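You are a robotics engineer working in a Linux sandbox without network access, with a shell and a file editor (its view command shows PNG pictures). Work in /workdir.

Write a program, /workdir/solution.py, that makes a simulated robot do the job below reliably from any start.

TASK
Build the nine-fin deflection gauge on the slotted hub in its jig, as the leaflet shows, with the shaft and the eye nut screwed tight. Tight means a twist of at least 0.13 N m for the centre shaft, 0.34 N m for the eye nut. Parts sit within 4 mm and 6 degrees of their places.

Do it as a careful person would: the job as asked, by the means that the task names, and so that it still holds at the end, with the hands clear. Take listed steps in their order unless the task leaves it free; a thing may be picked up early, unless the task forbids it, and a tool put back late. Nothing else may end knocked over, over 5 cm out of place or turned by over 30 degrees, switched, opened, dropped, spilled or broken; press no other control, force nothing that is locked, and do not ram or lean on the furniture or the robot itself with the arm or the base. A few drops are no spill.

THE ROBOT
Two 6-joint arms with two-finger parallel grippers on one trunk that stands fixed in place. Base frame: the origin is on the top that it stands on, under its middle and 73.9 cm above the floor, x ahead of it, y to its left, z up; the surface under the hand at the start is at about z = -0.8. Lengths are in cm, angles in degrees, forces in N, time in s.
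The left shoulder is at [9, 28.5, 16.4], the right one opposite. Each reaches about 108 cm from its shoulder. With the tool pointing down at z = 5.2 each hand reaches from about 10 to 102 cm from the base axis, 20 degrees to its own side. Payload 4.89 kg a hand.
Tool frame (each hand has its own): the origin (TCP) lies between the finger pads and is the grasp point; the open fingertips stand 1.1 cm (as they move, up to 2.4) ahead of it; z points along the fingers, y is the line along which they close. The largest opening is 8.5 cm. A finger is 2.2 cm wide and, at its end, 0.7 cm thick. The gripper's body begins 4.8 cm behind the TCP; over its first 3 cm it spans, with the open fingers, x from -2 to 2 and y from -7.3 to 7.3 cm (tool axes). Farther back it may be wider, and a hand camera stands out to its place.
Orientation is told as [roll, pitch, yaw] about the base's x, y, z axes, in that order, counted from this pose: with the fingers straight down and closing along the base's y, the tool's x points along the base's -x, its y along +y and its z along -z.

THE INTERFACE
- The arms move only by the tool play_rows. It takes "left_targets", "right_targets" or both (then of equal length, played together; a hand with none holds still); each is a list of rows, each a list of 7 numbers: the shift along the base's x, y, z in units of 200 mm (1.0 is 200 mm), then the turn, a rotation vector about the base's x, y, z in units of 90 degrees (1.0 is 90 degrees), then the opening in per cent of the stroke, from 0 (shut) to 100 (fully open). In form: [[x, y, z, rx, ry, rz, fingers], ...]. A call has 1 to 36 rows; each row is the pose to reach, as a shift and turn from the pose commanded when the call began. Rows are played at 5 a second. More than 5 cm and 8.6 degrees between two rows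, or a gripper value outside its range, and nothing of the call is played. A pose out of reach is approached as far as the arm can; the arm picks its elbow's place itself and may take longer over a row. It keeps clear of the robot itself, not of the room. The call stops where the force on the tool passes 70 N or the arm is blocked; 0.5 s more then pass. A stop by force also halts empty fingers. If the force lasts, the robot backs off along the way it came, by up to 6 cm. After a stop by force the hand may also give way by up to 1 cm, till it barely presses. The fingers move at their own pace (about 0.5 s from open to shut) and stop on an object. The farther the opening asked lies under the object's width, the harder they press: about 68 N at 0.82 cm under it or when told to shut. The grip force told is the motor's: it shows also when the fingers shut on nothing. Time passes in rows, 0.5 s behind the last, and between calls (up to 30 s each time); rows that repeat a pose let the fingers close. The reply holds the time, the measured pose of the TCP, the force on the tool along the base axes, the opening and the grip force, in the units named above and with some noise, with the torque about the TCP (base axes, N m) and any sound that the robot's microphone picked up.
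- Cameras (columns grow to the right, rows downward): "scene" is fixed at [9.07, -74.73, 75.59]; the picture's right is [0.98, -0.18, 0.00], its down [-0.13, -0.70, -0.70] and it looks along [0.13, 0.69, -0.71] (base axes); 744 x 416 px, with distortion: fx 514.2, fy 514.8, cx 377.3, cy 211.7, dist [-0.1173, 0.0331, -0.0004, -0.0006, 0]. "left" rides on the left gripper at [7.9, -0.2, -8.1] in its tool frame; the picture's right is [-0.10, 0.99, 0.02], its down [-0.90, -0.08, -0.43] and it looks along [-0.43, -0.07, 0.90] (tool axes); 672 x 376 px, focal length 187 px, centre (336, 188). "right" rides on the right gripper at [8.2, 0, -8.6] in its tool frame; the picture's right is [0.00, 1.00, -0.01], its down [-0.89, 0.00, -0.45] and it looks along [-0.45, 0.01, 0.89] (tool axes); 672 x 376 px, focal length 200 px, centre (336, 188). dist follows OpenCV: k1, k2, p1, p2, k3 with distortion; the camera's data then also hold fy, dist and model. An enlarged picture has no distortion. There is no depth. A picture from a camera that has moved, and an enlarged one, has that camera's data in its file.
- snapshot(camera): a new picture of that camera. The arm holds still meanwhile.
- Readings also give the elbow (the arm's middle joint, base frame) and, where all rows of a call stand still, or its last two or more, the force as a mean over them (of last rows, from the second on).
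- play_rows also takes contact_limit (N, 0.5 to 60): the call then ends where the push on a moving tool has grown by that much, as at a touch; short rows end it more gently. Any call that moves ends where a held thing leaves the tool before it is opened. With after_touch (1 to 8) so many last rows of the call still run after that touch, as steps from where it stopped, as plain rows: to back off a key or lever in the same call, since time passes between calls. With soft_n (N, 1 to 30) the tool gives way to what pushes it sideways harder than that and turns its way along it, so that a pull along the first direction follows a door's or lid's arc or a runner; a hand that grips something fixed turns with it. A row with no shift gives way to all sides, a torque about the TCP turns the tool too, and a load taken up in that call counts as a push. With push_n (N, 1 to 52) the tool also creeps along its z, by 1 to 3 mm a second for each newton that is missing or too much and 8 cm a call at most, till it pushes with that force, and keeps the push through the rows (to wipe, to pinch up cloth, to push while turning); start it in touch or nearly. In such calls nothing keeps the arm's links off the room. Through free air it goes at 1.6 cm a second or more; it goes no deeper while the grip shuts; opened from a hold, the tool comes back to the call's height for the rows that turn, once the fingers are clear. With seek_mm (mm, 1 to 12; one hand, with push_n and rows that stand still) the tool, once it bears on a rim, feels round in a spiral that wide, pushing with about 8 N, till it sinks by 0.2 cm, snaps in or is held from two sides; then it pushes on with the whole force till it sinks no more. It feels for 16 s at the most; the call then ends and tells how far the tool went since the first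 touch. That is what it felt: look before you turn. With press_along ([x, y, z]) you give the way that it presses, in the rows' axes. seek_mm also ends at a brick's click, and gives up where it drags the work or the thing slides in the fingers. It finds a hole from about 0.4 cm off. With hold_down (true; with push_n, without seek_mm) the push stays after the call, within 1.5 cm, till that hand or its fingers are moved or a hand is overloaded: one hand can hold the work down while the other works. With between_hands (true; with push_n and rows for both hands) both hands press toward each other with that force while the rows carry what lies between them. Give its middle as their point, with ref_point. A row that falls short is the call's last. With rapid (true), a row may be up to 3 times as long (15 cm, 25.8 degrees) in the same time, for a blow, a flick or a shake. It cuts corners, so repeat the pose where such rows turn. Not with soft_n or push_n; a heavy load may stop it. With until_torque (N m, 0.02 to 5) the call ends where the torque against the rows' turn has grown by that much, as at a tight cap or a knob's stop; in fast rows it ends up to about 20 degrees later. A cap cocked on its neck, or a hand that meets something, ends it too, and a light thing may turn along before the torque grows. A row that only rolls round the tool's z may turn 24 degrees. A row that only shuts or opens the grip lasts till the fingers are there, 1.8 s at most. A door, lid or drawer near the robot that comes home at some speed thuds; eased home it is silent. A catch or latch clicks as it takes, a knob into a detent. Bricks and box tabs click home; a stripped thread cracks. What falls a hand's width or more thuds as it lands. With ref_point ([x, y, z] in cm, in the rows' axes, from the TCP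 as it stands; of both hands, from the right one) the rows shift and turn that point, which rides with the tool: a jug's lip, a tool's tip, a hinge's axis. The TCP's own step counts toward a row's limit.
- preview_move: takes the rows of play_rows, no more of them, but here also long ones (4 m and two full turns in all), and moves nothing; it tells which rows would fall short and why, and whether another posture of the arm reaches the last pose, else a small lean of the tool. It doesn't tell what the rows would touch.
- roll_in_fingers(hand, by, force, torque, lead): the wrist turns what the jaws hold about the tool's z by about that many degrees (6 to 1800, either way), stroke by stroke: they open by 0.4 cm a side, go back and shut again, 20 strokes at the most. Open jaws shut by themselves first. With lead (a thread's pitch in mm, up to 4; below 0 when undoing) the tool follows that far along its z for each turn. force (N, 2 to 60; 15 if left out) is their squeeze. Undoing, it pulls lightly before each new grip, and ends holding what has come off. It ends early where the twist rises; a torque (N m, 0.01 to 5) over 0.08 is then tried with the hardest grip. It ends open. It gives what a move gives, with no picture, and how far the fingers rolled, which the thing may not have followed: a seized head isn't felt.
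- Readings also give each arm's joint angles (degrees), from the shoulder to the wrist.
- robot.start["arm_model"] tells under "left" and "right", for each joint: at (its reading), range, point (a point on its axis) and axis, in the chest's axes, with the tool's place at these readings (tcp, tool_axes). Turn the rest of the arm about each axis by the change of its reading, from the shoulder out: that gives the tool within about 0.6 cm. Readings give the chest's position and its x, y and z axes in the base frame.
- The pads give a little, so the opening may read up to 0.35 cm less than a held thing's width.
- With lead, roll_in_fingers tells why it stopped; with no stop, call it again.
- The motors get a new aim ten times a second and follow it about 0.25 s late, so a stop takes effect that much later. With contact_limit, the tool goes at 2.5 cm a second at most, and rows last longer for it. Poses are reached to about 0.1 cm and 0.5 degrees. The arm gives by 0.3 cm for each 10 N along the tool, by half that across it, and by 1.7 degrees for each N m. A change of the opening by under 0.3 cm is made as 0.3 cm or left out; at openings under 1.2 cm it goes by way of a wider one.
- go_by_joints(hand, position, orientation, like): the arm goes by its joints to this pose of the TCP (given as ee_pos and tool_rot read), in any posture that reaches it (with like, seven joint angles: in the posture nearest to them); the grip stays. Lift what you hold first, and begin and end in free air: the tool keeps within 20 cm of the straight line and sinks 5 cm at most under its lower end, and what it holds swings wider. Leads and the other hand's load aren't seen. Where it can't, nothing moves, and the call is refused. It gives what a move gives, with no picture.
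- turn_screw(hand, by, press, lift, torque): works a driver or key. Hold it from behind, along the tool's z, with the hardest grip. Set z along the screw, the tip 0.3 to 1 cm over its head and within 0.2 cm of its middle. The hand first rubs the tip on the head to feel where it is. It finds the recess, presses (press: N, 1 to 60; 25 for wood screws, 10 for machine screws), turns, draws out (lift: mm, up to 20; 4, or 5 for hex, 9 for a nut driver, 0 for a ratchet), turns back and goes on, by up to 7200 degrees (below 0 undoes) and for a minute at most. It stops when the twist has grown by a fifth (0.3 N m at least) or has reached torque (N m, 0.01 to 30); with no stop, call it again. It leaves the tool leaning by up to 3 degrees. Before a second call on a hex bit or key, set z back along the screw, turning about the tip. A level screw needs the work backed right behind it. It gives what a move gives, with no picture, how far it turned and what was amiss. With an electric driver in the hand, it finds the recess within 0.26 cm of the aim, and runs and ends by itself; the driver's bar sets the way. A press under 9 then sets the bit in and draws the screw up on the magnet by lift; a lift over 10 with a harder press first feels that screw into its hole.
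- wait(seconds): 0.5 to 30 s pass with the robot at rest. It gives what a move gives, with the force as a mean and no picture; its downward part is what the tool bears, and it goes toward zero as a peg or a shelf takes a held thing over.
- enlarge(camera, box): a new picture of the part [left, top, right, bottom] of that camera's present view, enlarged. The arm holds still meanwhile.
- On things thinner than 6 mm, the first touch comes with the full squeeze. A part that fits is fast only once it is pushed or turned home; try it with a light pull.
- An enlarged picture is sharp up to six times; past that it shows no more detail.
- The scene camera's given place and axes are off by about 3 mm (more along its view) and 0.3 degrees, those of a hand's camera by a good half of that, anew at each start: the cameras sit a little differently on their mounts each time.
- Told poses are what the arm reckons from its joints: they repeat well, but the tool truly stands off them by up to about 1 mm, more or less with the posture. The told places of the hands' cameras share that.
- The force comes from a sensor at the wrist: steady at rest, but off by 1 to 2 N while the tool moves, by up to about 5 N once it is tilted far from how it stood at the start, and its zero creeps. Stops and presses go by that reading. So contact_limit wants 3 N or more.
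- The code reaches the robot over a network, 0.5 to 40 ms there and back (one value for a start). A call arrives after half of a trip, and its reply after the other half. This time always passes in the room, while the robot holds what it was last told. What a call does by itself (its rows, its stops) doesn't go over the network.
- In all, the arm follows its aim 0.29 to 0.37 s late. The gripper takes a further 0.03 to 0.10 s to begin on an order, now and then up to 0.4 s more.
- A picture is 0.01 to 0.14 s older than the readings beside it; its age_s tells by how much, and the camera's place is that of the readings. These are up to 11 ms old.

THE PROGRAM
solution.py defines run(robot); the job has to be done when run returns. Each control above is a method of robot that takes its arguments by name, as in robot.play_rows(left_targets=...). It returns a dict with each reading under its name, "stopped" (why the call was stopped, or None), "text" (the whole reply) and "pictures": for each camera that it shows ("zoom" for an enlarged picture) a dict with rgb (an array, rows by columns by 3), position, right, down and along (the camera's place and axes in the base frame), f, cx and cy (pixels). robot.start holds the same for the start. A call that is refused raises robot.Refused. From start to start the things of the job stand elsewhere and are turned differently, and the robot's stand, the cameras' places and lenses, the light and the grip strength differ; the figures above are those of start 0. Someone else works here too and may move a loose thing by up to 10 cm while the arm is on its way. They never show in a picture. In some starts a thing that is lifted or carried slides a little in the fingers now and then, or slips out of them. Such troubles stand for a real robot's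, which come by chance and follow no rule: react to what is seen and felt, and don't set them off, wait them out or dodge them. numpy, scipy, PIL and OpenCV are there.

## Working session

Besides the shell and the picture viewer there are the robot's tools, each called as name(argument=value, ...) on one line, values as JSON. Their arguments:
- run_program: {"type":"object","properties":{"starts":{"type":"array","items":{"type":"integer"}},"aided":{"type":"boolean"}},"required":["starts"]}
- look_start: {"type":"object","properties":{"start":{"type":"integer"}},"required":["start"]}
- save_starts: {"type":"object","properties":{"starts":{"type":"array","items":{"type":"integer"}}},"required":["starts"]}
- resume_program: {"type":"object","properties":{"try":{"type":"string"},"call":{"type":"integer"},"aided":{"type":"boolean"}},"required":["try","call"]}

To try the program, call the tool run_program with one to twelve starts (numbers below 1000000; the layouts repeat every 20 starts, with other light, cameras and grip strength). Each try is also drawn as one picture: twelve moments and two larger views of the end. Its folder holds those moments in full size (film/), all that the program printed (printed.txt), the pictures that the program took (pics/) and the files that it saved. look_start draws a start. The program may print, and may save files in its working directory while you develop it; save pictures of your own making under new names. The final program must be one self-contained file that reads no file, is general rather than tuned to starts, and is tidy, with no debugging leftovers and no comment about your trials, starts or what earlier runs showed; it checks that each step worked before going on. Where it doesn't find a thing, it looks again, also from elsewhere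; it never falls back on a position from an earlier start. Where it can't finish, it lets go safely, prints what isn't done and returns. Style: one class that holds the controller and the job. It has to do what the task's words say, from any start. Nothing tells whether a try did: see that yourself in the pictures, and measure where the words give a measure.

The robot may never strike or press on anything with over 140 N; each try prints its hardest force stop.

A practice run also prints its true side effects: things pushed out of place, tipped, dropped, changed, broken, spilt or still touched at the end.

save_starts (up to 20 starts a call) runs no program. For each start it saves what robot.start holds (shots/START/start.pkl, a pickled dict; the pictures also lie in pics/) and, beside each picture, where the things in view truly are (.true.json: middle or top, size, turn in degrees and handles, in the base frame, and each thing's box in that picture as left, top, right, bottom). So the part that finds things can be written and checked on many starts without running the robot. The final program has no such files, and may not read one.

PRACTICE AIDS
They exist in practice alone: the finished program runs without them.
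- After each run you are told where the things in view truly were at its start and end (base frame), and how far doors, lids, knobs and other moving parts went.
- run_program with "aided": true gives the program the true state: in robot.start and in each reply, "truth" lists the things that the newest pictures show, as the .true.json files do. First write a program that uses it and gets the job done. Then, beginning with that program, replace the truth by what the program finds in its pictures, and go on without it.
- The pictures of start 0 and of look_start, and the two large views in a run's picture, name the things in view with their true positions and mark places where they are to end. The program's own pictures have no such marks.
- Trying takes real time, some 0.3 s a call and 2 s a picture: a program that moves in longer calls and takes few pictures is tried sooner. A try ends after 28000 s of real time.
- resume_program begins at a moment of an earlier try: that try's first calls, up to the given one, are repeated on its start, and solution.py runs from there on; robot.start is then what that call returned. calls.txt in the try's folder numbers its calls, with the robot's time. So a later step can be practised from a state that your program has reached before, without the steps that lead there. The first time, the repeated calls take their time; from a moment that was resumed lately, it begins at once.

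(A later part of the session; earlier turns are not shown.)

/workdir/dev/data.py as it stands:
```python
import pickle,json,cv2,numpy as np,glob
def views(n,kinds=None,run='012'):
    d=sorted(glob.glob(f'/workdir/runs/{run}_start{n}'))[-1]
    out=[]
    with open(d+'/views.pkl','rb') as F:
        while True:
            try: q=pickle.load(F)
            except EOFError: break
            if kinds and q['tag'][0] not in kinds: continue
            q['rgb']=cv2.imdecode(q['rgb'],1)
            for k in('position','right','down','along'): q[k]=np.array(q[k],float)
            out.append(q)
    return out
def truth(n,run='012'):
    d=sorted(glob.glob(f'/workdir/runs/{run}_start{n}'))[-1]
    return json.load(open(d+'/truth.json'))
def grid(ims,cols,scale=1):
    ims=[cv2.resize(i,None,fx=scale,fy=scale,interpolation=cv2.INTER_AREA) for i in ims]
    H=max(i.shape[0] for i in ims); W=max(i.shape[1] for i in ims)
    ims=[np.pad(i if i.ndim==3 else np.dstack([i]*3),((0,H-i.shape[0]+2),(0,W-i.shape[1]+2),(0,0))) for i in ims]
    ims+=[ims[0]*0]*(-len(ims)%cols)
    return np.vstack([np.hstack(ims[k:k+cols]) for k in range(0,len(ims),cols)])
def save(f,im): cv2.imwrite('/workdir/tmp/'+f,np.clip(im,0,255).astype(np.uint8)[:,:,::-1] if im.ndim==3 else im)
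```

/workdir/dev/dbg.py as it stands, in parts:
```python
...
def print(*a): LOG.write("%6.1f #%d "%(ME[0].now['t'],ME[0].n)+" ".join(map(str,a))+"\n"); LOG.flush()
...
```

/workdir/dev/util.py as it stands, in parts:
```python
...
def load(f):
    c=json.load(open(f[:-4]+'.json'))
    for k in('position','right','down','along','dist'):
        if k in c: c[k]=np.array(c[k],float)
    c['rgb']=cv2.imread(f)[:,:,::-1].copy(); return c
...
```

```bash
cd /workdir && cat dev/p3.py dev/p4.py
```

```text
# ---------------------------------------------------------------- the arms

HANDS = ('left', 'right')
OTHER = {'left': 'right', 'right': 'left'}
INWARD = {'left': -1, 'right': 1}
SHOULDER = {hand: np.array([6., -42. * INWARD[hand], 16.4]) for hand in HANDS}
UPPER_ARM, FOREARM, WRIST_ASIDE, WRIST_AHEAD, TOOL_LENGTH = 42.5, 39.2, 13.4, 10., 24.2
STROKE, ROW_SHIFT, ROW_TURN = 8.5, 4.4, 7.8
FINGERS_DOWN = np.diag([-1., 1., -1.])


def downward(yaw, tilt=0.):
    return turn(UP, yaw) @ turn(LEFT, tilt) @ FINGERS_DOWN


def fingertip(opening):
    """How far the fingertips stand ahead of the TCP."""
    return np.sqrt(5.7 ** 2 - (opening / 2 - .62) ** 2) - 3.3


def posture(hand, p, R):
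    """Poses in the arm's own terms: azimuth, stretch, height, and the wrist's pitch, roll and spin."""
    wrist = p - TOOL_LENGTH * R[..., 2] - SHOULDER[hand]
    radius = np.maximum(norm(wrist[..., :2]), WRIST_ASIDE + .1)
    azimuth = bearing(wrist) - INWARD[hand] * np.degrees(np.arcsin(WRIST_ASIDE / radius))
    angles = Rotation.from_matrix(turn(UP, -azimuth) @ R @ FINGERS_DOWN).as_euler('YXZ', degrees=True)
    return np.stack([wrap(azimuth), np.sqrt(radius ** 2 - WRIST_ASIDE ** 2), p[..., 2], *angles.T], -1)


def poses(hand, q):
    """The tool's places and axes for rows of postures."""
    R = turn(UP, q[:, 0]) @ Rotation.from_euler('YXZ', q[:, 3:], degrees=True).as_matrix() @ FINGERS_DOWN
    p = SHOULDER[hand] + q[:, 1:2] * heading(q[:, 0]) + WRIST_ASIDE * heading(q[:, 0] + 90 * INWARD[hand])
    return (p + TOOL_LENGTH * R[:, :, 2]) * LEVEL + q[:, 2:3] * UP, R


def wrist_in_plane(q):
    """How far ahead of and above the shoulder the forearm ends."""
    pitch, roll = np.radians(q[:, 3:5].T)
    return (q[:, 1] - WRIST_AHEAD * np.cos(pitch),
            q[:, 2] + TOOL_LENGTH * np.cos(pitch) * np.cos(roll) + WRIST_AHEAD * np.sin(pitch) - SHOULDER['left'][2])


def overreach(q):
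    ahead, above = wrist_in_plane(q)
    return np.maximum(ahead - np.sqrt(np.maximum((UPPER_ARM + FOREARM - .7) ** 2 - above ** 2, 0)), 0)


def arm_angles(q):
    """The upper arm's lean and the elbow's bend."""
    ahead, above = wrist_in_plane(q)
    span = np.clip(np.hypot(ahead, above), 4, UPPER_ARM + FOREARM - 1e-6)
    lean = np.arctan2(ahead, above) - np.arccos((span ** 2 + UPPER_ARM ** 2 - FOREARM ** 2) / (2 * span * UPPER_ARM))
    return np.degrees([lean, np.arccos((span ** 2 - UPPER_ARM ** 2 - FOREARM ** 2) / (2 * UPPER_ARM * FOREARM))])


def between(hand, start, end):
    """Rows of postures within reach from the start to the end, the last one twice."""
    def rows(count):
        q = np.linspace(start, end, count + 1)
        q[:, 1] -= overreach(q)
        return q
    p, R = poses(hand, rows(20))
    longest = max(norm(np.diff(p, axis=0)).max() / ROW_SHIFT, norm(turn_of(R[1:] @ R[:-1].mT)).max() / ROW_TURN)
    q = rows(int(20 * longest) + 1)
    return np.r_[q[1:], q[-1:]]


def hand_balls(opening):
    """Balls that fill the fingers (first), the gripper and its camera, in the tool's axes."""
    tip, half = fingertip(opening), opening / 2
    finger = (.4, .4, .4), (.5, 1.2, .5), (.65, 2.2, .65), (.7, 3.3, .7), (1.4, 4.5, .7), (2.6, 5.1, .7), (4.1, 5.7, .7)
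    fingers = [(x * (1.1 - r), y * (half + out), tip - back, r) for x, y, (out, back, r) in product((1, -1), (1, -1), finger)]
    links = [(0, y * across, z, 2) for y, (across, z) in
             product((1, -1), ((2.9 + .6 * half, tip - 7.4), (4.2 + .25 * half, -7), (1.5, -6.8), (4.3, -9.5)))]
    body = [(0, 0, -12, 4), (0, 0, -15, 4.4), (0, 0, -19, 4.2), (0, 0, -24.2, 4.5),
            (8.2, 0, -9, 2.1), (5.5, 0, -12, 2), (-4.3, 0, -12.5, 2.2)]
    return np.array(fingers + links + body)


FINGERS, HAND, LOWER_ARM, TRUNK = np.s_[:, :28], np.s_[:, :47], np.s_[:, :53], np.s_[:, 53:]
STAND = np.array([(0, 0, 1, 6), (0, 0, 8, 6)] + [(2 - z / 5, 0, z, 3.) for z in range(14, 100, 4)]
                 + [(6, y, z, 7.) for y in (42, -42) for z in (2, 9, 16)])


def arm_balls(hand, q, opening, load=np.zeros((0, 4))):
    """For rows of postures, balls that fill the arm from the fingertips to the shoulder, and its load."""
    p, R = poses(hand, q)
    out, aside = heading(q[:, 0]), heading(q[:, 0] + 90 * INWARD[hand])
    ahead, above = wrist_in_plane(q)
    lean = np.radians(arm_angles(q)[0])[:, None]
    wrist = SHOULDER[hand] + ahead[:, None] * out + above[:, None] * UP
    upper = UPPER_ARM * (np.sin(lean) * out + np.cos(lean) * UP)
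    elbow = SHOULDER[hand] + upper
    links = ([((wrist + WRIST_ASIDE * aside + p - TOOL_LENGTH * R[:, :, 2]) / 2, 4.2)]
             + [(wrist + d * aside, 5) for d in (WRIST_ASIDE, 6.5, -.5)]
             + [(wrist + t * (elbow - wrist), 4.2) for t in np.arange(1, 7) / 7]
             + [(elbow + d * aside, 6) for d in (2.7, 14.5)]
             + [(SHOULDER[hand] + 13.8 * aside + t * upper, 5.2) for t in np.arange(1, 6) / 6]
             + [(SHOULDER[hand] + d * aside, 6) for d in (6, 11, 15.8)])
    links = np.stack([np.c_[centre, np.full(len(q), r)] for centre, r in links], 1)

    def carried(balls):
        return np.concatenate([p[:, None] + balls[:, :3] @ R.mT,
                               np.broadcast_to(balls[:, 3:], (len(q), len(balls), 1))], 2)
    return np.concatenate([carried(hand_balls(opening)), links], 1), carried(load)


def gaps(balls, others):
    """For each ball, the gap to the nearest of the others."""
    squares = (balls[..., :3] ** 2).sum(-1)[..., None] + (others[:, :3] ** 2).sum(1) - 2 * balls[..., :3] @ others[:, :3].T
    return (np.sqrt(abs(squares)) - others[:, 3]).min(-1) - balls[..., 3]


# ---------------------------------------------------------------- the room

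CEILING = 34
CYLINDERS = {'hub': [(5.6, -6.3, 0), (1.6, 0, .7), (.5, 0, 2.2), (8.6, -6.3, -4.8)],
             'shaft': [(1.3, 0, 11.6), (.75, 11.6, 16.8)], 'cap': [(5.6, 0, 2.4), (1.6, 0, 4.1)],
             'washer': [(1.75, 0, .5)], 'collar': [(2.05, 0, .9)], 'nut': [(1.4, 0, 1.4)]}
BOXES = {'fin': [((0, -.3, 0), (2.3, .3, 14.3)), ((0, -.3, 2.2), (5.15, .3, 12.1))],
         'rack': [((-3.2, -2.8, -.8), (5.4, 2.8, 1.85))], 'nut': [((-2.3, -.5, 1.4), (2.3, .5, 5.9))]}


def block_gap(excess):
    return norm(np.maximum(excess, 0)) + np.minimum(excess.max(-1), 0)


def thing_gaps(balls, parts):
    """For each ball, the gap to the nearest of these things, if that is under 6 cm."""
    flat = balls.reshape(-1, 4)
    gap = np.full(len(flat), 6.)
    for part in parts:
        near = np.flatnonzero(norm(flat[:, :3] - part.p) < 26 + flat[:, 3])
        q = (flat[near, :3] - part.p) @ part.R
        excesses = [np.c_[norm(q[:, :2]) - r * part.size[0], np.maximum(low * part.size[2] - q[:, 2], q[:, 2] - high * part.size[2])]
                    for r, low, high in CYLINDERS.get(part.kind, ())]
        excesses += [np.maximum(low * part.size - q, q - high * part.size) for low, high in BOXES.get(part.kind, ())]
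        for excess in excesses:
            gap[near] = np.minimum(gap[near], block_gap(excess) - flat[near, 3])
    return gap.reshape(balls.shape[:-1])


def hulls(part):
    """The corners of the blocks that enclose the thing."""
    rim = heading(np.arange(12) * 30.)
    return ([at(part, np.concatenate([r * rim + z * UP for z in ends])) for r, *ends in CYLINDERS.get(part.kind, ())]
            + [at(part, list(product(*zip(*box)))) for box in BOXES.get(part.kind, ())])


def bare_wood(view, z):
    """The pixels that have the colour of the bench top."""
    red, green, blue = cv2.split(np.log(blur(view.rgb.astype(np.float32), .8) + 3))
    hues = red - blue, green - (red + blue) / 2
    middle = np.array([5, -40, z]), (45, 80), 1
    valid = from_above(view, view.unblocked, *middle) > 0
    counts, *edges = np.histogram2d(*[from_above(view, hue, *middle)[valid] for hue in hues], 80, ((.1, 1.7), (-.4, .4)))
    cell = np.unravel_index(blur(counts, 2.5).argmax(), counts.shape)
    warm, tint = (hue - edge[i:i + 2].mean() for hue, edge, i in zip(hues, edges, cell))
    mask = ((warm > -.16) & (warm < .22) & (abs(tint) < .08)).astype(np.uint8)
    return cv2.morphologyEx(cv2.medianBlur(mask, 3), cv2.MORPH_OPEN, np.ones((5, 5))) * view.unblocked


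def room_map(views, z, parts):
    """From each 1 cm cell the distance to anything unknown, below zero inside it.

    Something stands wherever the views show neither bare wood nor a known thing, and it is taken
    to reach up as far as no view sees the wood through it.
    """
    floor, cells = CORNER + z * UP, EXTENT[:2]
    clear, covered = np.zeros(EXTENT[::-1], np.uint8), np.zeros(cells[::-1], np.uint8)
    for view in views:
        other = view.unblocked * (1 - view.wood)
        for corners in (corners for part in parts for corners in hulls(part)):
            pixels = cv2.convexHull(np.clip(project(view, corners), -9999, 9999).round().astype(np.int32))
            cv2.polylines(cv2.fillConvexPoly(other, pixels, 0), [pixels], True, 0, 5)
        covered += from_above(view, other, floor, cells, 1)
        for level in range(min(CEILING, int(view.eye[2] - z - 3))):
            clear[level] += from_above(view, view.wood, floor + level * UP, cells, 1)
    x, y = np.meshgrid(*(CORNER[i] + np.arange(cells[i]) for i in (0, 1)))
    foot = (covered >= 3 + 3 * clear[0].astype(int)) & (x > np.where(abs(abs(y) - 42) < 11, 17, 8))
    foot = ndimage.binary_opening(foot, np.ones((3, 3)))
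    near, taken = ndimage.binary_dilation(foot), np.zeros(clear.shape, bool)
    taken[0] = foot
    for level in range(1, CEILING):
        taken[level] = ndimage.binary_dilation(taken[level - 1]) & (near if level < 22 else foot) & (clear[level] == 0)
    distance = ndimage.distance_transform_edt(~taken) - ndimage.distance_transform_edt(taken)
    return Record(floor=floor, distance=distance.astype(np.float32))


def room_gaps(room, balls):
    cell = np.moveaxis(balls[..., 2::-1] - room.floor[::-1], -1, 0)
    return ndimage.map_coordinates(room.distance, cell, order=1, mode='nearest') - balls[..., 3]
# ---------------------------------------------------------------- how the parts rest and are held

# name, seat on the hub, depth of the fit, likeness beyond doubt
PARTS = {kind: Record(name=name, seat=np.array(seat), depth=depth, plain=plain) for kind, name, seat, depth, plain in (
    ('shaft', 'centre shaft', (0, 0, 1.3), .85, .4),
    ('fin', 'fin', (2.16, 0, -TAB_HEIGHT), TAB_HEIGHT, .4),
    ('cap', 'nose cap', (0, 0, 10.75), 6.7, .4),
    ('washer', 'brass washer', (0, 0, 14.85), 2.6, .58),
    ('collar', 'red collar', (0, 0, 15.35), 2.1, .58),
    ('nut', 'eye nut', (0, 0, 16.75), .75, .55))}
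ORDER = ['shaft'] + 9 * ['fin'] + ['cap', 'washer', 'collar', 'nut']

# a point to grip at, how far the fingertips go past it, and how wide the part is there
STANDING = {'shaft': ((0, 0, 11.6), -.35, 1.49), 'fin': ((2.37, 0, FIN_HEIGHT), 3.65, .53), 'cap': ((0, 0, 2.4), -.12, 3.2),
            'washer': ((0, 0, 0), 0, 3.44), 'collar': ((0, 0, 0), -.05, 4.1), 'nut': ((0, 0, EYE_HEIGHT), 1.15, .97)}
LYING = {'shaft': ((0, 0, 5.5), 1.2, 2.55), 'fin': ((FIN_WIDTH / 2, 0, FIN_HEIGHT / 2), 1.2, FIN_WIDTH),
         'nut': ((0, 0, EYE_HEIGHT), 1.2, 4.57)}
BOARD_HEIGHT, RACK_FLOOR, RACK_HEIGHT = 1.15, .75, 2.6


def middle_of(part):
    return at(part, DRAWINGS[part.kind].box.mean(0))


def radius_of(part):
    return norm(np.ptp(DRAWINGS[part.kind].box, axis=0) * part.size) / 2


def top_of(part):
    return at(part, DRAWINGS[part.kind].box)[:, 2].max()


def lies(part):
    return part.kind in LYING and part.R[2, 2] < .8


def end_for_end(fin):
    return thing('fin', at(fin, FIN_HEIGHT * UP), fin.R * (1, -1, -1), fin.size)


def attitudes(kind, size, bench):
    """Sets of guesses at how the part rests, the likeliest first, each with the heights of its clearest edges."""
    wide, _, tall = size

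    def standing(foot, edges, step=360):
        z = bench + foot * tall
        return [thing(kind, z * UP, R, size) for R in turn(UP, np.arange(0., 360, step))], z + np.array(edges) * tall

    def lying(height, rise, edge, step):
        axes = heading(np.arange(0., 360, step)) + np.tan(np.radians(rise)) * UP
        return [thing(kind, (bench + height) * UP, frame(z, np.cross(UP, z)), size) for z in axes], [bench + edge]

    if kind == 'fin':
        return [standing(RACK_FLOOR, (FIN_HEIGHT - TAB_HEIGHT, FIN_HEIGHT), 7.5), lying(.27 * wide, 0, .4, 4)]
    if kind == 'shaft':
        return [standing(foot, (11.6, 15.3, SHAFT_HEIGHT)) for foot in (BOARD_HEIGHT, 0)] + [lying(1.28 * wide, 0, 1.2, 4)]
    if kind == 'nut':
        return [lying(1.35 * wide, -11.5, .8, 15), lying(1.25 * wide + BOARD_HEIGHT * tall, -25, 1.1, 15),
                lying(1.37 * wide, 5, 1.5, 15), standing(0, (1.4, EYE_HEIGHT + EYE_RADIUS), 15)]
    edges = {'cap': (1.85, 4.1), 'washer': (.4,), 'collar': (.7,)}[kind]
    return [standing(foot, edges) for foot in (0, BOARD_HEIGHT, RACK_HEIGHT, HUB_HEIGHT + 13.15)]


def nearest_pieces(views, part, margin, count=8):
    middle = middle_of(part)
    showing = [view for view in views if shown(view, project(view, middle), -60)]
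    return cut(sorted(showing, key=lambda view: norm(view.eye - middle))[:count], part, margin)


def overlaps(part, others):
    core = at(part, STANDING[part.kind][0]) if part.kind == 'fin' else middle_of(part)
    if part.kind == 'nut':
        core = at(part, EYE_HEIGHT * UP)
    return thing_gaps(np.r_[core, 0], others) < (1 if part.kind == 'fin' and not lies(part) else 0)


def detect(views, kind, count, size, bench, known):
    """Up to so many parts of this kind that the views show beside the known things."""
    scored = []
    for guesses, heights in attitudes(kind, size, bench):
        for guess in candidates(views, guesses, heights, 6 + 2 * ORDER.count(kind)):
            if not overlaps(guess, known):
                pieces = nearest_pieces(views, guess, .5)
                part = fit(guess, pieces, [.5, .5, .2, 0, 0, 5 * (kind in LYING)], .3)
                scored.append((likeness(part, pieces)[0], part))
        found, sure = [], 0
        for score, part in sorted(scored, key=lambda pair: -pair[0]):
            if score > .6 * PARTS[kind].plain and len(found) < count and not overlaps(part, found):
                found.append(part)
                sure += score > PARTS[kind].plain
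        if sure == count:
            break
    return found


def measure(part, views, others, reach):
    """The part where these close views show it, and its likeness there."""
    pieces = cut(views, part, reach)
    others = [other for other in others if norm(middle_of(other) - middle_of(part)) < 16]
    spin = 5 * (lies(part) or part.kind in ('fin', 'nut'))
    upright = thing(part.kind, part.p, frame(UP, part.R[:, 0]), part.size)
    start = search([part], pieces, lattice(reach, .12), .12, others)
    free = fit(start, pieces, [.5, .5, .3, 4, 4, spin], .35, others)
    score = likeness(free, pieces, others=others)[0]
    if free.R[2, 2] > .99:
        upright = moved(upright, middle_of(free) - middle_of(upright))
        upright = fit(upright, pieces, [.5, .5, .3, 0, 0, spin], .25, others)
        if (plumb := likeness(upright, pieces, others=others)[0]) > score - .04:
            return upright, plumb
    return free, score


def holding(part, spot, R, back, floor=-99.):
    """The grasp of this spot by a tool that comes from the back, its fingertips staying above the floor."""
    point, depth, width = at(part, spot[0]), spot[1], spot[2] * part.size[0]
    lean = R[:, 0] @ back
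    tips = point + np.clip(4 * lean, -.7, .7) * R[:, 0] + (.4 * abs(lean) - depth) * back
    tips = tips + max(floor + 1.1 * abs(R[2, 0]) + (width / 2 + .7) * abs(R[2, 1]) - tips[2], 0) * back
    rise = ((at(part, DRAWINGS[part.kind].box) - tips) @ back).max() + 1.1 * abs(lean) + 2.5
    p = tips - fingertip(width) * R[:, 2]
    return Record(part=part, p=p, R=R, back=back, hover=p + rise * back, width=width, opening=width + 1.7)


def grasps(part, bench):
    """The ways to take the part from where it rests, each with its own awkwardness."""
    if lies(part):
        spot = LYING[part.kind]
        across = unit(np.cross(UP, part.R[:, 2])) if part.kind == 'shaft' else part.R[:, 0]
        across = unit(across * LEVEL) if abs(across[2]) < .1 else across
        back = unit(UP - across * across[2])
        ahead = np.cross(across, back) * -np.sign(np.cross(across, back) @ part.R[:, 2])
        yaws = {'nut': {0: 0, 18: .3, -18: .3, 180: 2}, 'shaft': {0: 0, 180: 2}, 'fin': {0: 0, 180: 0}}[part.kind]
    else:
        spot, back, ahead = STANDING[part.kind], part.R[:, 2], part.R[:, 0]
        yaws = {0: 0, 180: .3} if part.kind in ('fin', 'nut') else dict.fromkeys(range(0, 360, 20), 0)
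    ways = []
    for yaw, tilt in product(yaws, (0, 10, -10, 20, -20, 30, -30)):
        way = holding(part, spot, turn(back, yaw) @ frame(-back, ahead) @ turn(LEFT, tilt), back, bench)
        way.cost = yaws[yaw] + abs(tilt) / 40 + (tilt / 30) ** 2
        if lies(part) and part.kind != 'fin':
            way.cost += 6 * max(-way.R[:, 2] @ part.R[:, 2], 0)
        ways.append(way)
    return ways


def in_tool(part, p, R):
    return thing(part.kind, (part.p - p) @ R, R.T @ part.R, part.size)


def carrying(load, goal):
    """The tool's pose that brings its load to the goal."""
    R = goal.R @ load.R.T
    return goal.p - R @ load.p, R


def load_balls(load, sag):
    """Balls in the tool's axes that fill the load, also where it would be after sliding this far."""
    rows = {'fin': [(x, 0, z, 1) for x in (1, 4.2) for z in (1 + .6 * (x - 1), 5, 7, 9)],
            'shaft': [(0, 0, z, 1.4) for z in range(1, 12, 2)], 'nut': [(0, 0, 1, 1.6), (0, 0, EYE_HEIGHT, 2.3)],
            'cap': [(*(4.3 * heading(a) + 1.2 * UP), 1.4) for a in np.arange(12) * 30.]}.get(load.kind, [(0, 0, 1, 2)])
    balls = np.c_[at(load, np.array(rows)[:, :3]), np.array(rows)[:, 3]]
    return np.r_[balls, balls + (0, 0, sag, 0)]
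```

```bash
cd /workdir && head -8 runs/017_start100/log.txt | cut -c1-700; sed -n 58,68p runs/017_start100/calls.txt | cut -c1-300; ls runs/017_start100 | head -30; cat dev/dbg.py; cat dev/t.py; cat dev/build.sh
```

```text
  56.4 #64    > play_rows ['right hand out of reach, approached as far as the arm can: row 18 (row 18: the arm would meet the other arm; short by 1.1 cm and 0']
  57.1 #65    > play_rows ['right hand out of reach, approached as far as the arm can: row 1 (row 1: the arm would meet the other arm; short by 1.7 cm and 0.0', 'stopped in row 1 (left hand): the force on the tool passed its limit at 92 N (the readings are from after the stop) (hand on the o']
  57.1 #65 first look: the arm was stopped on its way
 115.4 #129    > play_rows ['right hand out of reach, approached as far as the arm can: row 18 (row 18: the arm would meet the other arm; short by 0.7 cm and 0', 'stopped in row 19 (left hand): the force on the tool passed its limit at 132 N (the readings are from after the stop) (hand on the']
 120.3 #130 first look: the arm didn't get there
 173.1 #194    > play_rows ['right hand out of reach, approached as far as the arm can: row 18 (row 18: the arm would meet the other arm; short by 1.4 cm and 0', 'stopped in row 19 (right hand): the force on the tool passed its limit at 92 N (the readings are from after the stop) (hand on the']
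 230.2 #255    > play_rows ['right hand out of reach, approached as far as the arm can: row 18 (row 18: the arm would meet the other arm; short by 1.4 cm and 0']
 230.9 #256    > play_rows ['right hand out of reach, approached as far as the arm can: row 1 (row 1: the arm would meet the other arm; short by 1.6 cm and 0.0', 'stopped in row 1 (left hand): the force on the tool passed its limit at 95 N (the readings are from after the stop) (hand on the o']
58 45.7 s play_rows
59 45.8 s enlarge
60 49.0 s play_rows
61 49.0 s enlarge
62 52.1 s play_rows
63 52.2 s enlarge
64 56.4 s play_rows
65 57.1 s play_rows
66 57.9 s play_rows
67 58.8 s play_rows
68 60.7 s play_rows
calls.txt
film
film.png
log.txt
pics
printed.txt
room.npz
solution.py

import time, pickle, os, traceback, json
np.set_printoptions(precision=2,suppress=True,linewidth=200)
LOG=open("log.txt","w"); ME=[None]
def print(*a): LOG.write("%6.1f #%d "%(ME[0].now['t'],ME[0].n)+" ".join(map(str,a))+"\n"); LOG.flush()
NAMES={'cap':'nose cap','shaft':'centre shaft','washer':'brass washer','collar':'red collar','nut':'eye nut','fin':'gauge fin','hub':'slotted hub'}
def off(part):
    T=[t for t in ME[0].now.get('truth') or [] if t['name']==NAMES[part.kind]]; m=middle_of(part)
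    s='%s at %s tilt %.1f yaw %.0f'%(part.kind,m,np.degrees(np.arccos(np.clip(part.R[2,2],-1,1))),bearing(part.R[:,2 if lies(part) else 0]))
    if T: t=min(T,key=lambda t:norm(m-t['centre'])); s+=' | off %s tilt %s yaw %s'%(m-t['centre'],t.get('tilt'),t.get('yaw'))
    return s
def draw(tag,part,pieces,others=()):
    ims=[]
    for v in pieces[-4:]:
        k=360/max(v.rgb.shape[:2]); im=cv2.resize(v.rgb,None,fx=k,fy=k,interpolation=cv2.INTER_CUBIC); im=np.clip(im*min(2.2,220/np.percentile(im,98)),0,255).astype(np.uint8)
        for u in (project(v,seen_edges(part,v,others)[0])+.5)*k-.5: cv2.circle(im,(int(round(u[0]*16)),int(round(u[1]*16))),9,(0,255,0),-1,cv2.LINE_AA,4)
        ims.append(np.pad(im,((0,362-im.shape[0]),(0,2),(0,0))))
    if ims: cv2.imwrite('o%04d_%s_%s.jpg'%(ME[0].n,tag,part.kind),np.hstack(ims)[:,:,::-1])
_fit,_like,_measure,_detect=fit,likeness,measure,detect; LAST=[None]
def likeness(part,pieces,shifts=np.zeros((1,3)),others=(),step=0.):
    r=_like(part,pieces,shifts,others,step); LAST[0]=(part,pieces,others,r.max()); return r
def measure(part,views,others,reach):
    r,s=_measure(part,views,others,reach); print('  measure %.2f'%s,off(r)); draw('m',r,cut(views,r,.5),others); return r,s
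def detect(views,kind,count,*a):
    r=_detect(views,kind,count,*a); print(' detect',kind,count,'->',len(r))
    for p in r: print('    %.2f'%_like(p,nearest_pieces(views,p,.5))[0],off(p))
    return r
def last(tag):
    p,pc,o,s=LAST[0]; print('  %s %.2f'%(tag,s),off(p)); draw(tag,p,pc,o)
class Dbg(GaugeBuilder):
    n=0
    def call(s,control,**a):
        s.n+=1
        try: return GaugeBuilder.call(s,control,**a)
        finally:
            ex=[l[:130] for l in s.now['text'].split('\n') if not l.startswith(('left_','right_','chest','t:','left joints','right joints','taken','stops so far')) and 'as much as was asked' not in l and 'of its own' not in l]
            if ex: print('   >',control,ex)
    def mount(s,kind):
        pickle.dump({k:v for k,v in vars(s).items() if k not in('robot','now','overviews','room')},open('state%04d.pkl'%s.n,'wb'))
        print('MOUNT',kind,len(s.built),'cpu %.0f'%time.process_time()); GaugeBuilder.mount(s,kind)
    def map_room(s):
        GaugeBuilder.map_room(s); np.savez_compressed('room.npz',floor=s.room.floor,distance=s.room.distance.astype(np.float16))
    def take_stock(s,views):
        def pack(v): d=dict(vars(v)); d['rgb']=cv2.imencode('.png',v.rgb)[1]; d.pop('unblocked'); d.pop('wood',0); return d
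        pickle.dump(([pack(v) for v in views],[pack(v) for v in s.overviews] if len(views)>9 else [],{k:getattr(s,k) for k in('built','loose','racks','phantoms','size','bench')}),open('stock%04d.pkl'%s.n,'wb'))
        print('stock size',s.size,'bench %.2f'%s.bench,off(s.built[0]),'arm',s.error['left'][6:]); GaugeBuilder.take_stock(s,views)
    def plan_grasp(s,part):
        w=GaugeBuilder.plan_grasp(s,part); print('  plan',w.hand,'cost %.2f'%w.cost,posture(w.hand,w.p,w.R).round(),'cam %.1f'%(w.R[:,0]@part.R[:,2 if lies(part) else 0])); return w
    def sight(s,hand,*a): r=GaugeBuilder.sight(s,hand,*a); last('sight'); return r
    def plan_meeting(s,g): r=GaugeBuilder.plan_meeting(s,g); print('  meeting',r[0]); return r
    def realign(s,hand,seat): r=GaugeBuilder.realign(s,hand,seat); last('realign'); print('   moved',r.p-seat.p,'q',s.posture(hand).round(),'held',off(s.held(hand))); return r
    def shut_on(s,hand,part,width):
        try: return GaugeBuilder.shut_on(s,hand,part,width)
        finally: print('  shut %.2f of %.2f'%(s.width(hand),width),s.now[hand+'_contact_force'],s.now[hand+'_grasp_force'])
    def lower(s,hand,z,free,*a): r=GaugeBuilder.lower(s,hand,z,free,*a); print('  lower short %.2f'%r,'push',s.f-free); return r
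    def force_at_rest(s,hand): s.g=getattr(s,'f',0); s.f=GaugeBuilder.force_at_rest(s,hand); return s.f
    def caught(s,hand): r=GaugeBuilder.caught(s,hand); print('  caught',r,s.f-s.g); return r
    def twist(s,hand): r=GaugeBuilder.twist(s,hand); print('  twist',r,'spin %.0f z %.2f'%tuple(s.posture(hand)[[5,2]]),s.now[hand+'_contact_force']); return r
    def sits(s,hand,seat): r=GaugeBuilder.sits(s,hand,seat); last('sits'); print('   sits',r,middle_of(LAST[0][0])-middle_of(seat)); return r
def run(robot):
    b=ME[0]=Dbg(robot)
    try:
        if RESUME and robot.start['t']>1:
            d,n=RESUME; vars(b).update(pickle.load(open('/workdir/runs/%s/state%04d.pkl'%(d,n),'rb'))); z=np.load('/workdir/runs/%s/room.npz'%d); b.room=Record(floor=z['floor'],distance=z['distance'].astype(np.float32))
            for kind in ORDER[len(b.built)-1:][:STEPS]: b.persevere(PARTS[kind].name,b.mount,kind); kind in('shaft','nut') and b.persevere(kind,getattr(b,'tighten_'+kind))
        else: b.run()
    except Exception: print(traceback.format_exc())
    print('END cpu %.0f'%time.process_time())
import sys,os,time; sys.path.insert(0,'/workdir/dev')
from data import *
for _f in ('p1','p2','p3','p4','p5'):
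    if os.path.exists(f'/workdir/dev/{_f}.py'): exec(compile(open(f'/workdir/dev/{_f}.py').read(),f'/workdir/dev/{_f}.py','exec'))
np.set_printoptions(precision=3,suppress=True,linewidth=170)
def V(n,kinds,hand=None,err=None,run='012'):
    out=[]
    for q in views(n,kinds,run):
        if hand and q['hand']!=hand: continue
        v=view_of(q,q['hand'],q['R']); v.truth=q['truth']; v.tcp=q['tcp']; v.w=q['w']; v.tag=q['tag'][0]
        if err is not None: remount(v,np.r_[err[q['hand']],0,0,0])
        v.blind=np.concatenate([arm_balls(v.hand,posture(v.hand,v.tcp,v.tool)[None],v.w)[0][0],arm_balls(OTHER[v.hand],posture(OTHER[v.hand],np.array([34,36.*INWARD[v.hand],40]),downward(0.))[None],8.5)[0][0],STAND]); v.blind=v.blind[norm(v.blind[:,:3]-v.eye)>v.blind[:,3]+1]
        v.unblocked=unblocked(v); out.append(v)
    return out
def facts(n,run='012'):
    T=truth(n,run); g=lambda s:[t for t in T if t['name']==s]
    S=g('nose cap')[0]['size'][0]/11.16; K=g('centre shaft')[0]['size'][2]/16.8
    return g,np.array([S,S,K]),g('red collar')[0]['foot_top_z'][0]
def overlay(parts,v,size=420,others=(),dots=True):
    k=size/max(v.rgb.shape[:2]); im=cv2.resize(v.rgb,None,fx=k,fy=k,interpolation=cv2.INTER_CUBIC)
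    im=np.clip(im*min(2.2,210/np.percentile(im,98)),0,255).astype(np.uint8)
    for part in parts if dots else ():
        P,T,A=seen_edges(part,v,others)
        for u in (project(v,P)+.5)*k-.5: cv2.circle(im,(int(round(u[0]*16)),int(round(u[1]*16))),10,(0,255,0),-1,cv2.LINE_AA,4)
    return im
NAMES={'cap':'nose cap','shaft':'centre shaft','washer':'brass washer','collar':'red collar','nut':'eye nut','fin':'gauge fin'}
def true_thing(k,t,size):
    c=np.array(t['centre'])
    if k=='nut':
        a=np.radians(t['tilt']); ax=heading(t['yaw']-90.)*np.sin(a)+UP*np.cos(a); R=frame(ax,np.cross(UP,ax)); return thing(k,c-ax*3*size[2],R,size)
    if k=='fin': return thing(k,c-heading(t['yaw'])*FIN_WIDTH/2*size[0]-UP*FIN_HEIGHT/2*size[2],turn(UP,t['yaw']),size)
    return thing(k,[*c[:2],t['foot_top_z'][0]],AXES,size)
#!/bin/bash
# build.sh -> final; build.sh dbg [try call [steps]] -> debug build
cd /workdir
python - "$@" <<'P'
import sys
s='\n\n\n'.join(open(f'dev/p{i}.py').read().rstrip() for i in range(1,6))+'\n'
a=sys.argv[1:]
if a: s+=open('dev/dbg.py').read()+'RESUME=%r\nSTEPS=%s\n'%((a[1],int(a[2])) if a[1:] else None,a[3] if a[3:] else 99)
open('solution.py','w').write(s); compile(s,'s','exec')
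P
```

```bash
cd /workdir && cat dev/p1.py | head -120
```

```text
"""Builds the nine-fin deflection gauge: shaft, nine fins, nose cap, washer, collar, eye nut.

Lengths are in cm and angles in degrees.  A thing is a drawing of a part together with a place,
a turn and a size; it is found by laying the drawing's edges over the hand cameras' pictures.
"""
from contextlib import suppress
from itertools import pairwise, product
from types import SimpleNamespace as Record

import cv2
import numpy as np
from scipy import ndimage
from scipy.spatial.transform import Rotation

cv2.setNumThreads(1)

# ---------------------------------------------------------------- geometry

AXES = np.eye(3)
AHEAD, LEFT, UP = AXES
LEVEL = np.array([1., 1., 0.])


def norm(v):
    return np.linalg.norm(v, axis=-1)


def unit(v):
    return v / (norm(v)[..., None] + 1e-12)


def wrap(angle):
    return (angle + 180) % 360 - 180


def heading(angle):
    a = np.radians(angle)
    return np.stack([np.cos(a), np.sin(a), 0 * a], -1)


def bearing(v):
    return np.degrees(np.arctan2(v[..., 1], v[..., 0]))


def turn(axis, angle=1.):
    return Rotation.from_rotvec(np.multiply.outer(angle, axis), degrees=True).as_matrix()


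def turn_of(R):
    return Rotation.from_matrix(R).as_rotvec(degrees=True)


def frame(z, x):
    """The axes with this z whose x lies nearest to the given one."""
    z = unit(z)
    x = unit(x - z * (x @ z))
    return np.stack([x, np.cross(z, x), z], 1)


def lattice(reach, step):
    """Level shifts that fill a disc."""
    line = np.arange(-round(reach / step), round(reach / step) + 1) * step
    return np.array([(x, y, 0.) for x in line for y in line if np.hypot(x, y) <= reach + 1e-6])


# ---------------------------------------------------------------- drawings of the parts

GRAIN = 0.02
SPACING = 0.2


def strung(a, b):
    """Evenly spaced points between two corners."""
    count = max(1, round(norm(b - a) / SPACING))
    return a + np.outer((np.arange(count) + .5) / count, b - a)


def solid(profile, thickness=None, smooth=False, R=AXES, p=(0, 0, 0)):
    """An anticlockwise x-z profile, revolved about z or, given a thickness, drawn out along y.

    creases holds (point, tangent, normal, normal) and skin (point, normal, half facet) rows.
    """
    corners = np.array([(x, 0., z) for x, z in profile])
    following = np.roll(corners, -1, 0)
    normals = unit(np.cross(LEFT, following - corners))
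    creases, skin = [], []
    for a, b, normal, before in zip(corners, following, normals, np.roll(normals, 1, 0)):
        if thickness:
            half = LEFT * thickness / 2
            creases += [(q, LEFT, normal, before) for q in strung(a - half, a + half)]
            creases += [(q + s * half, unit(b - a), normal, s * LEFT) for q in strung(a, b) for s in (1, -1)]
            continue
        count = max(round(2 * np.pi * max(a[0], .5) / SPACING), 1)
        if smooth:
            skin += [(Z @ (a + b) / 2, Z @ normal, Z @ unit(b - a) * np.tan(np.pi / len(corners)))
                     for Z in turn(UP, np.arange(count) * 360 / count)]
            continue
        if a[0] > 0:
            creases += [(Z @ a, Z @ LEFT, Z @ normal, Z @ before) for Z in turn(UP, np.arange(count) * 360 / count)]
        if abs(normal[0]) > .9 and min(a[0], b[0]) > 0 and normal[0] > 0:
            skin += [(Z @ q, Z @ normal, Z @ LEFT * np.tan(np.pi / 45))
                     for Z in turn(UP, np.arange(45) * 8.) for q in strung(a, b)]
    low = corners[:, ::2].min(0) - 2 * GRAIN - (0 if thickness else .2, 0)
    drawn = corners[:, ::2] - np.outer((corners[:, 0] == 0) & (not thickness), (.2, 0))
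    cells = np.round((drawn - low) / GRAIN).astype(np.int32)
    filled = cv2.fillPoly(np.zeros(cells.max(0)[::-1] + 3, np.uint8), [cells], 1)
    creases, skin = np.reshape(creases, (-1, 4, 3)) @ R.T, np.reshape(skin, (-1, 3, 3)) @ R.T
    creases[:, 0] += p
    skin[:, 0] += p
    return Record(creases=creases, skin=skin, filled=cv2.erode(filled, None, iterations=2), low=low,
                  thickness=thickness, R=R, p=np.array(p, float))


def within(body, points):
    q = (points - body.p) @ body.R
    across = q[..., 0] if body.thickness else np.hypot(q[..., 0], q[..., 1])
    rows, columns = body.filled.shape
    row = np.clip((q[..., 2] - body.low[1]) / GRAIN + .5, 0, rows - 1).astype(int)
    column = np.clip((across - body.low[0]) / GRAIN + .5, 0, columns - 1).astype(int)
    inside = body.filled[row, column] > 0
```

```bash
cd /workdir && export OMP_NUM_THREADS=1 && cat dev/data.py && ls runs | grep -c . && ls -d runs/012* && cat > tmp/t20.py <<'E'
exec(open('/workdir/dev/t.py').read())
import json,glob
def hubof(n):
    for f in glob.glob(f'/workdir/shots/{n}/pics/*.true.json'):
        T=json.load(open(f)); T=T if isinstance(T,list) else T.get('things',T)
        for t in T:
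            if t['name']=='slotted hub': return np.array(t['centre'])
for n in range(20):
    print(n,hubof(n))
E
python tmp/t20.py
```

```text
import pickle,json,cv2,numpy as np,glob
def views(n,kinds=None,run='012'):
    d=sorted(glob.glob(f'/workdir/runs/{run}_start{n}'))[-1]
    out=[]
    with open(d+'/views.pkl','rb') as F:
        while True:
            try: q=pickle.load(F)
            except EOFError: break
            if kinds and q['tag'][0] not in kinds: continue
            q['rgb']=cv2.imdecode(q['rgb'],1)
            for k in('position','right','down','along'): q[k]=np.array(q[k],float)
            out.append(q)
    return out
def truth(n,run='012'):
    d=sorted(glob.glob(f'/workdir/runs/{run}_start{n}'))[-1]
    return json.load(open(d+'/truth.json'))
def grid(ims,cols,scale=1):
    ims=[cv2.resize(i,None,fx=scale,fy=scale,interpolation=cv2.INTER_AREA) for i in ims]
    H=max(i.shape[0] for i in ims); W=max(i.shape[1] for i in ims)
    ims=[np.pad(i if i.ndim==3 else np.dstack([i]*3),((0,H-i.shape[0]+2),(0,W-i.shape[1]+2),(0,0))) for i in ims]
    ims+=[ims[0]*0]*(-len(ims)%cols)
    return np.vstack([np.hstack(ims[k:k+cols]) for k in range(0,len(ims),cols)])
def save(f,im): cv2.imwrite('/workdir/tmp/'+f,np.clip(im,0,255).astype(np.uint8)[:,:,::-1] if im.ndim==3 else im)
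43
runs/012_start100
runs/012_start101
runs/012_start102
runs/012_start103
runs/012_start104
runs/012_start105
runs/012_start106
runs/012_start107
runs/012_start108
runs/012_start109
0 None
1 None
2 None
3 [40.7 -2.9  4.6]
4 None
5 [28.5 -7.2  4.3]
6 None
7 [30.2 -4.4  4.8]
8 None
9 None
10 [40.5 -3.2  3.8]
11 [41.9 -0.7  4.6]
12 None
13 None
14 None
15 None
16 None
17 None
18 None
19 None
```

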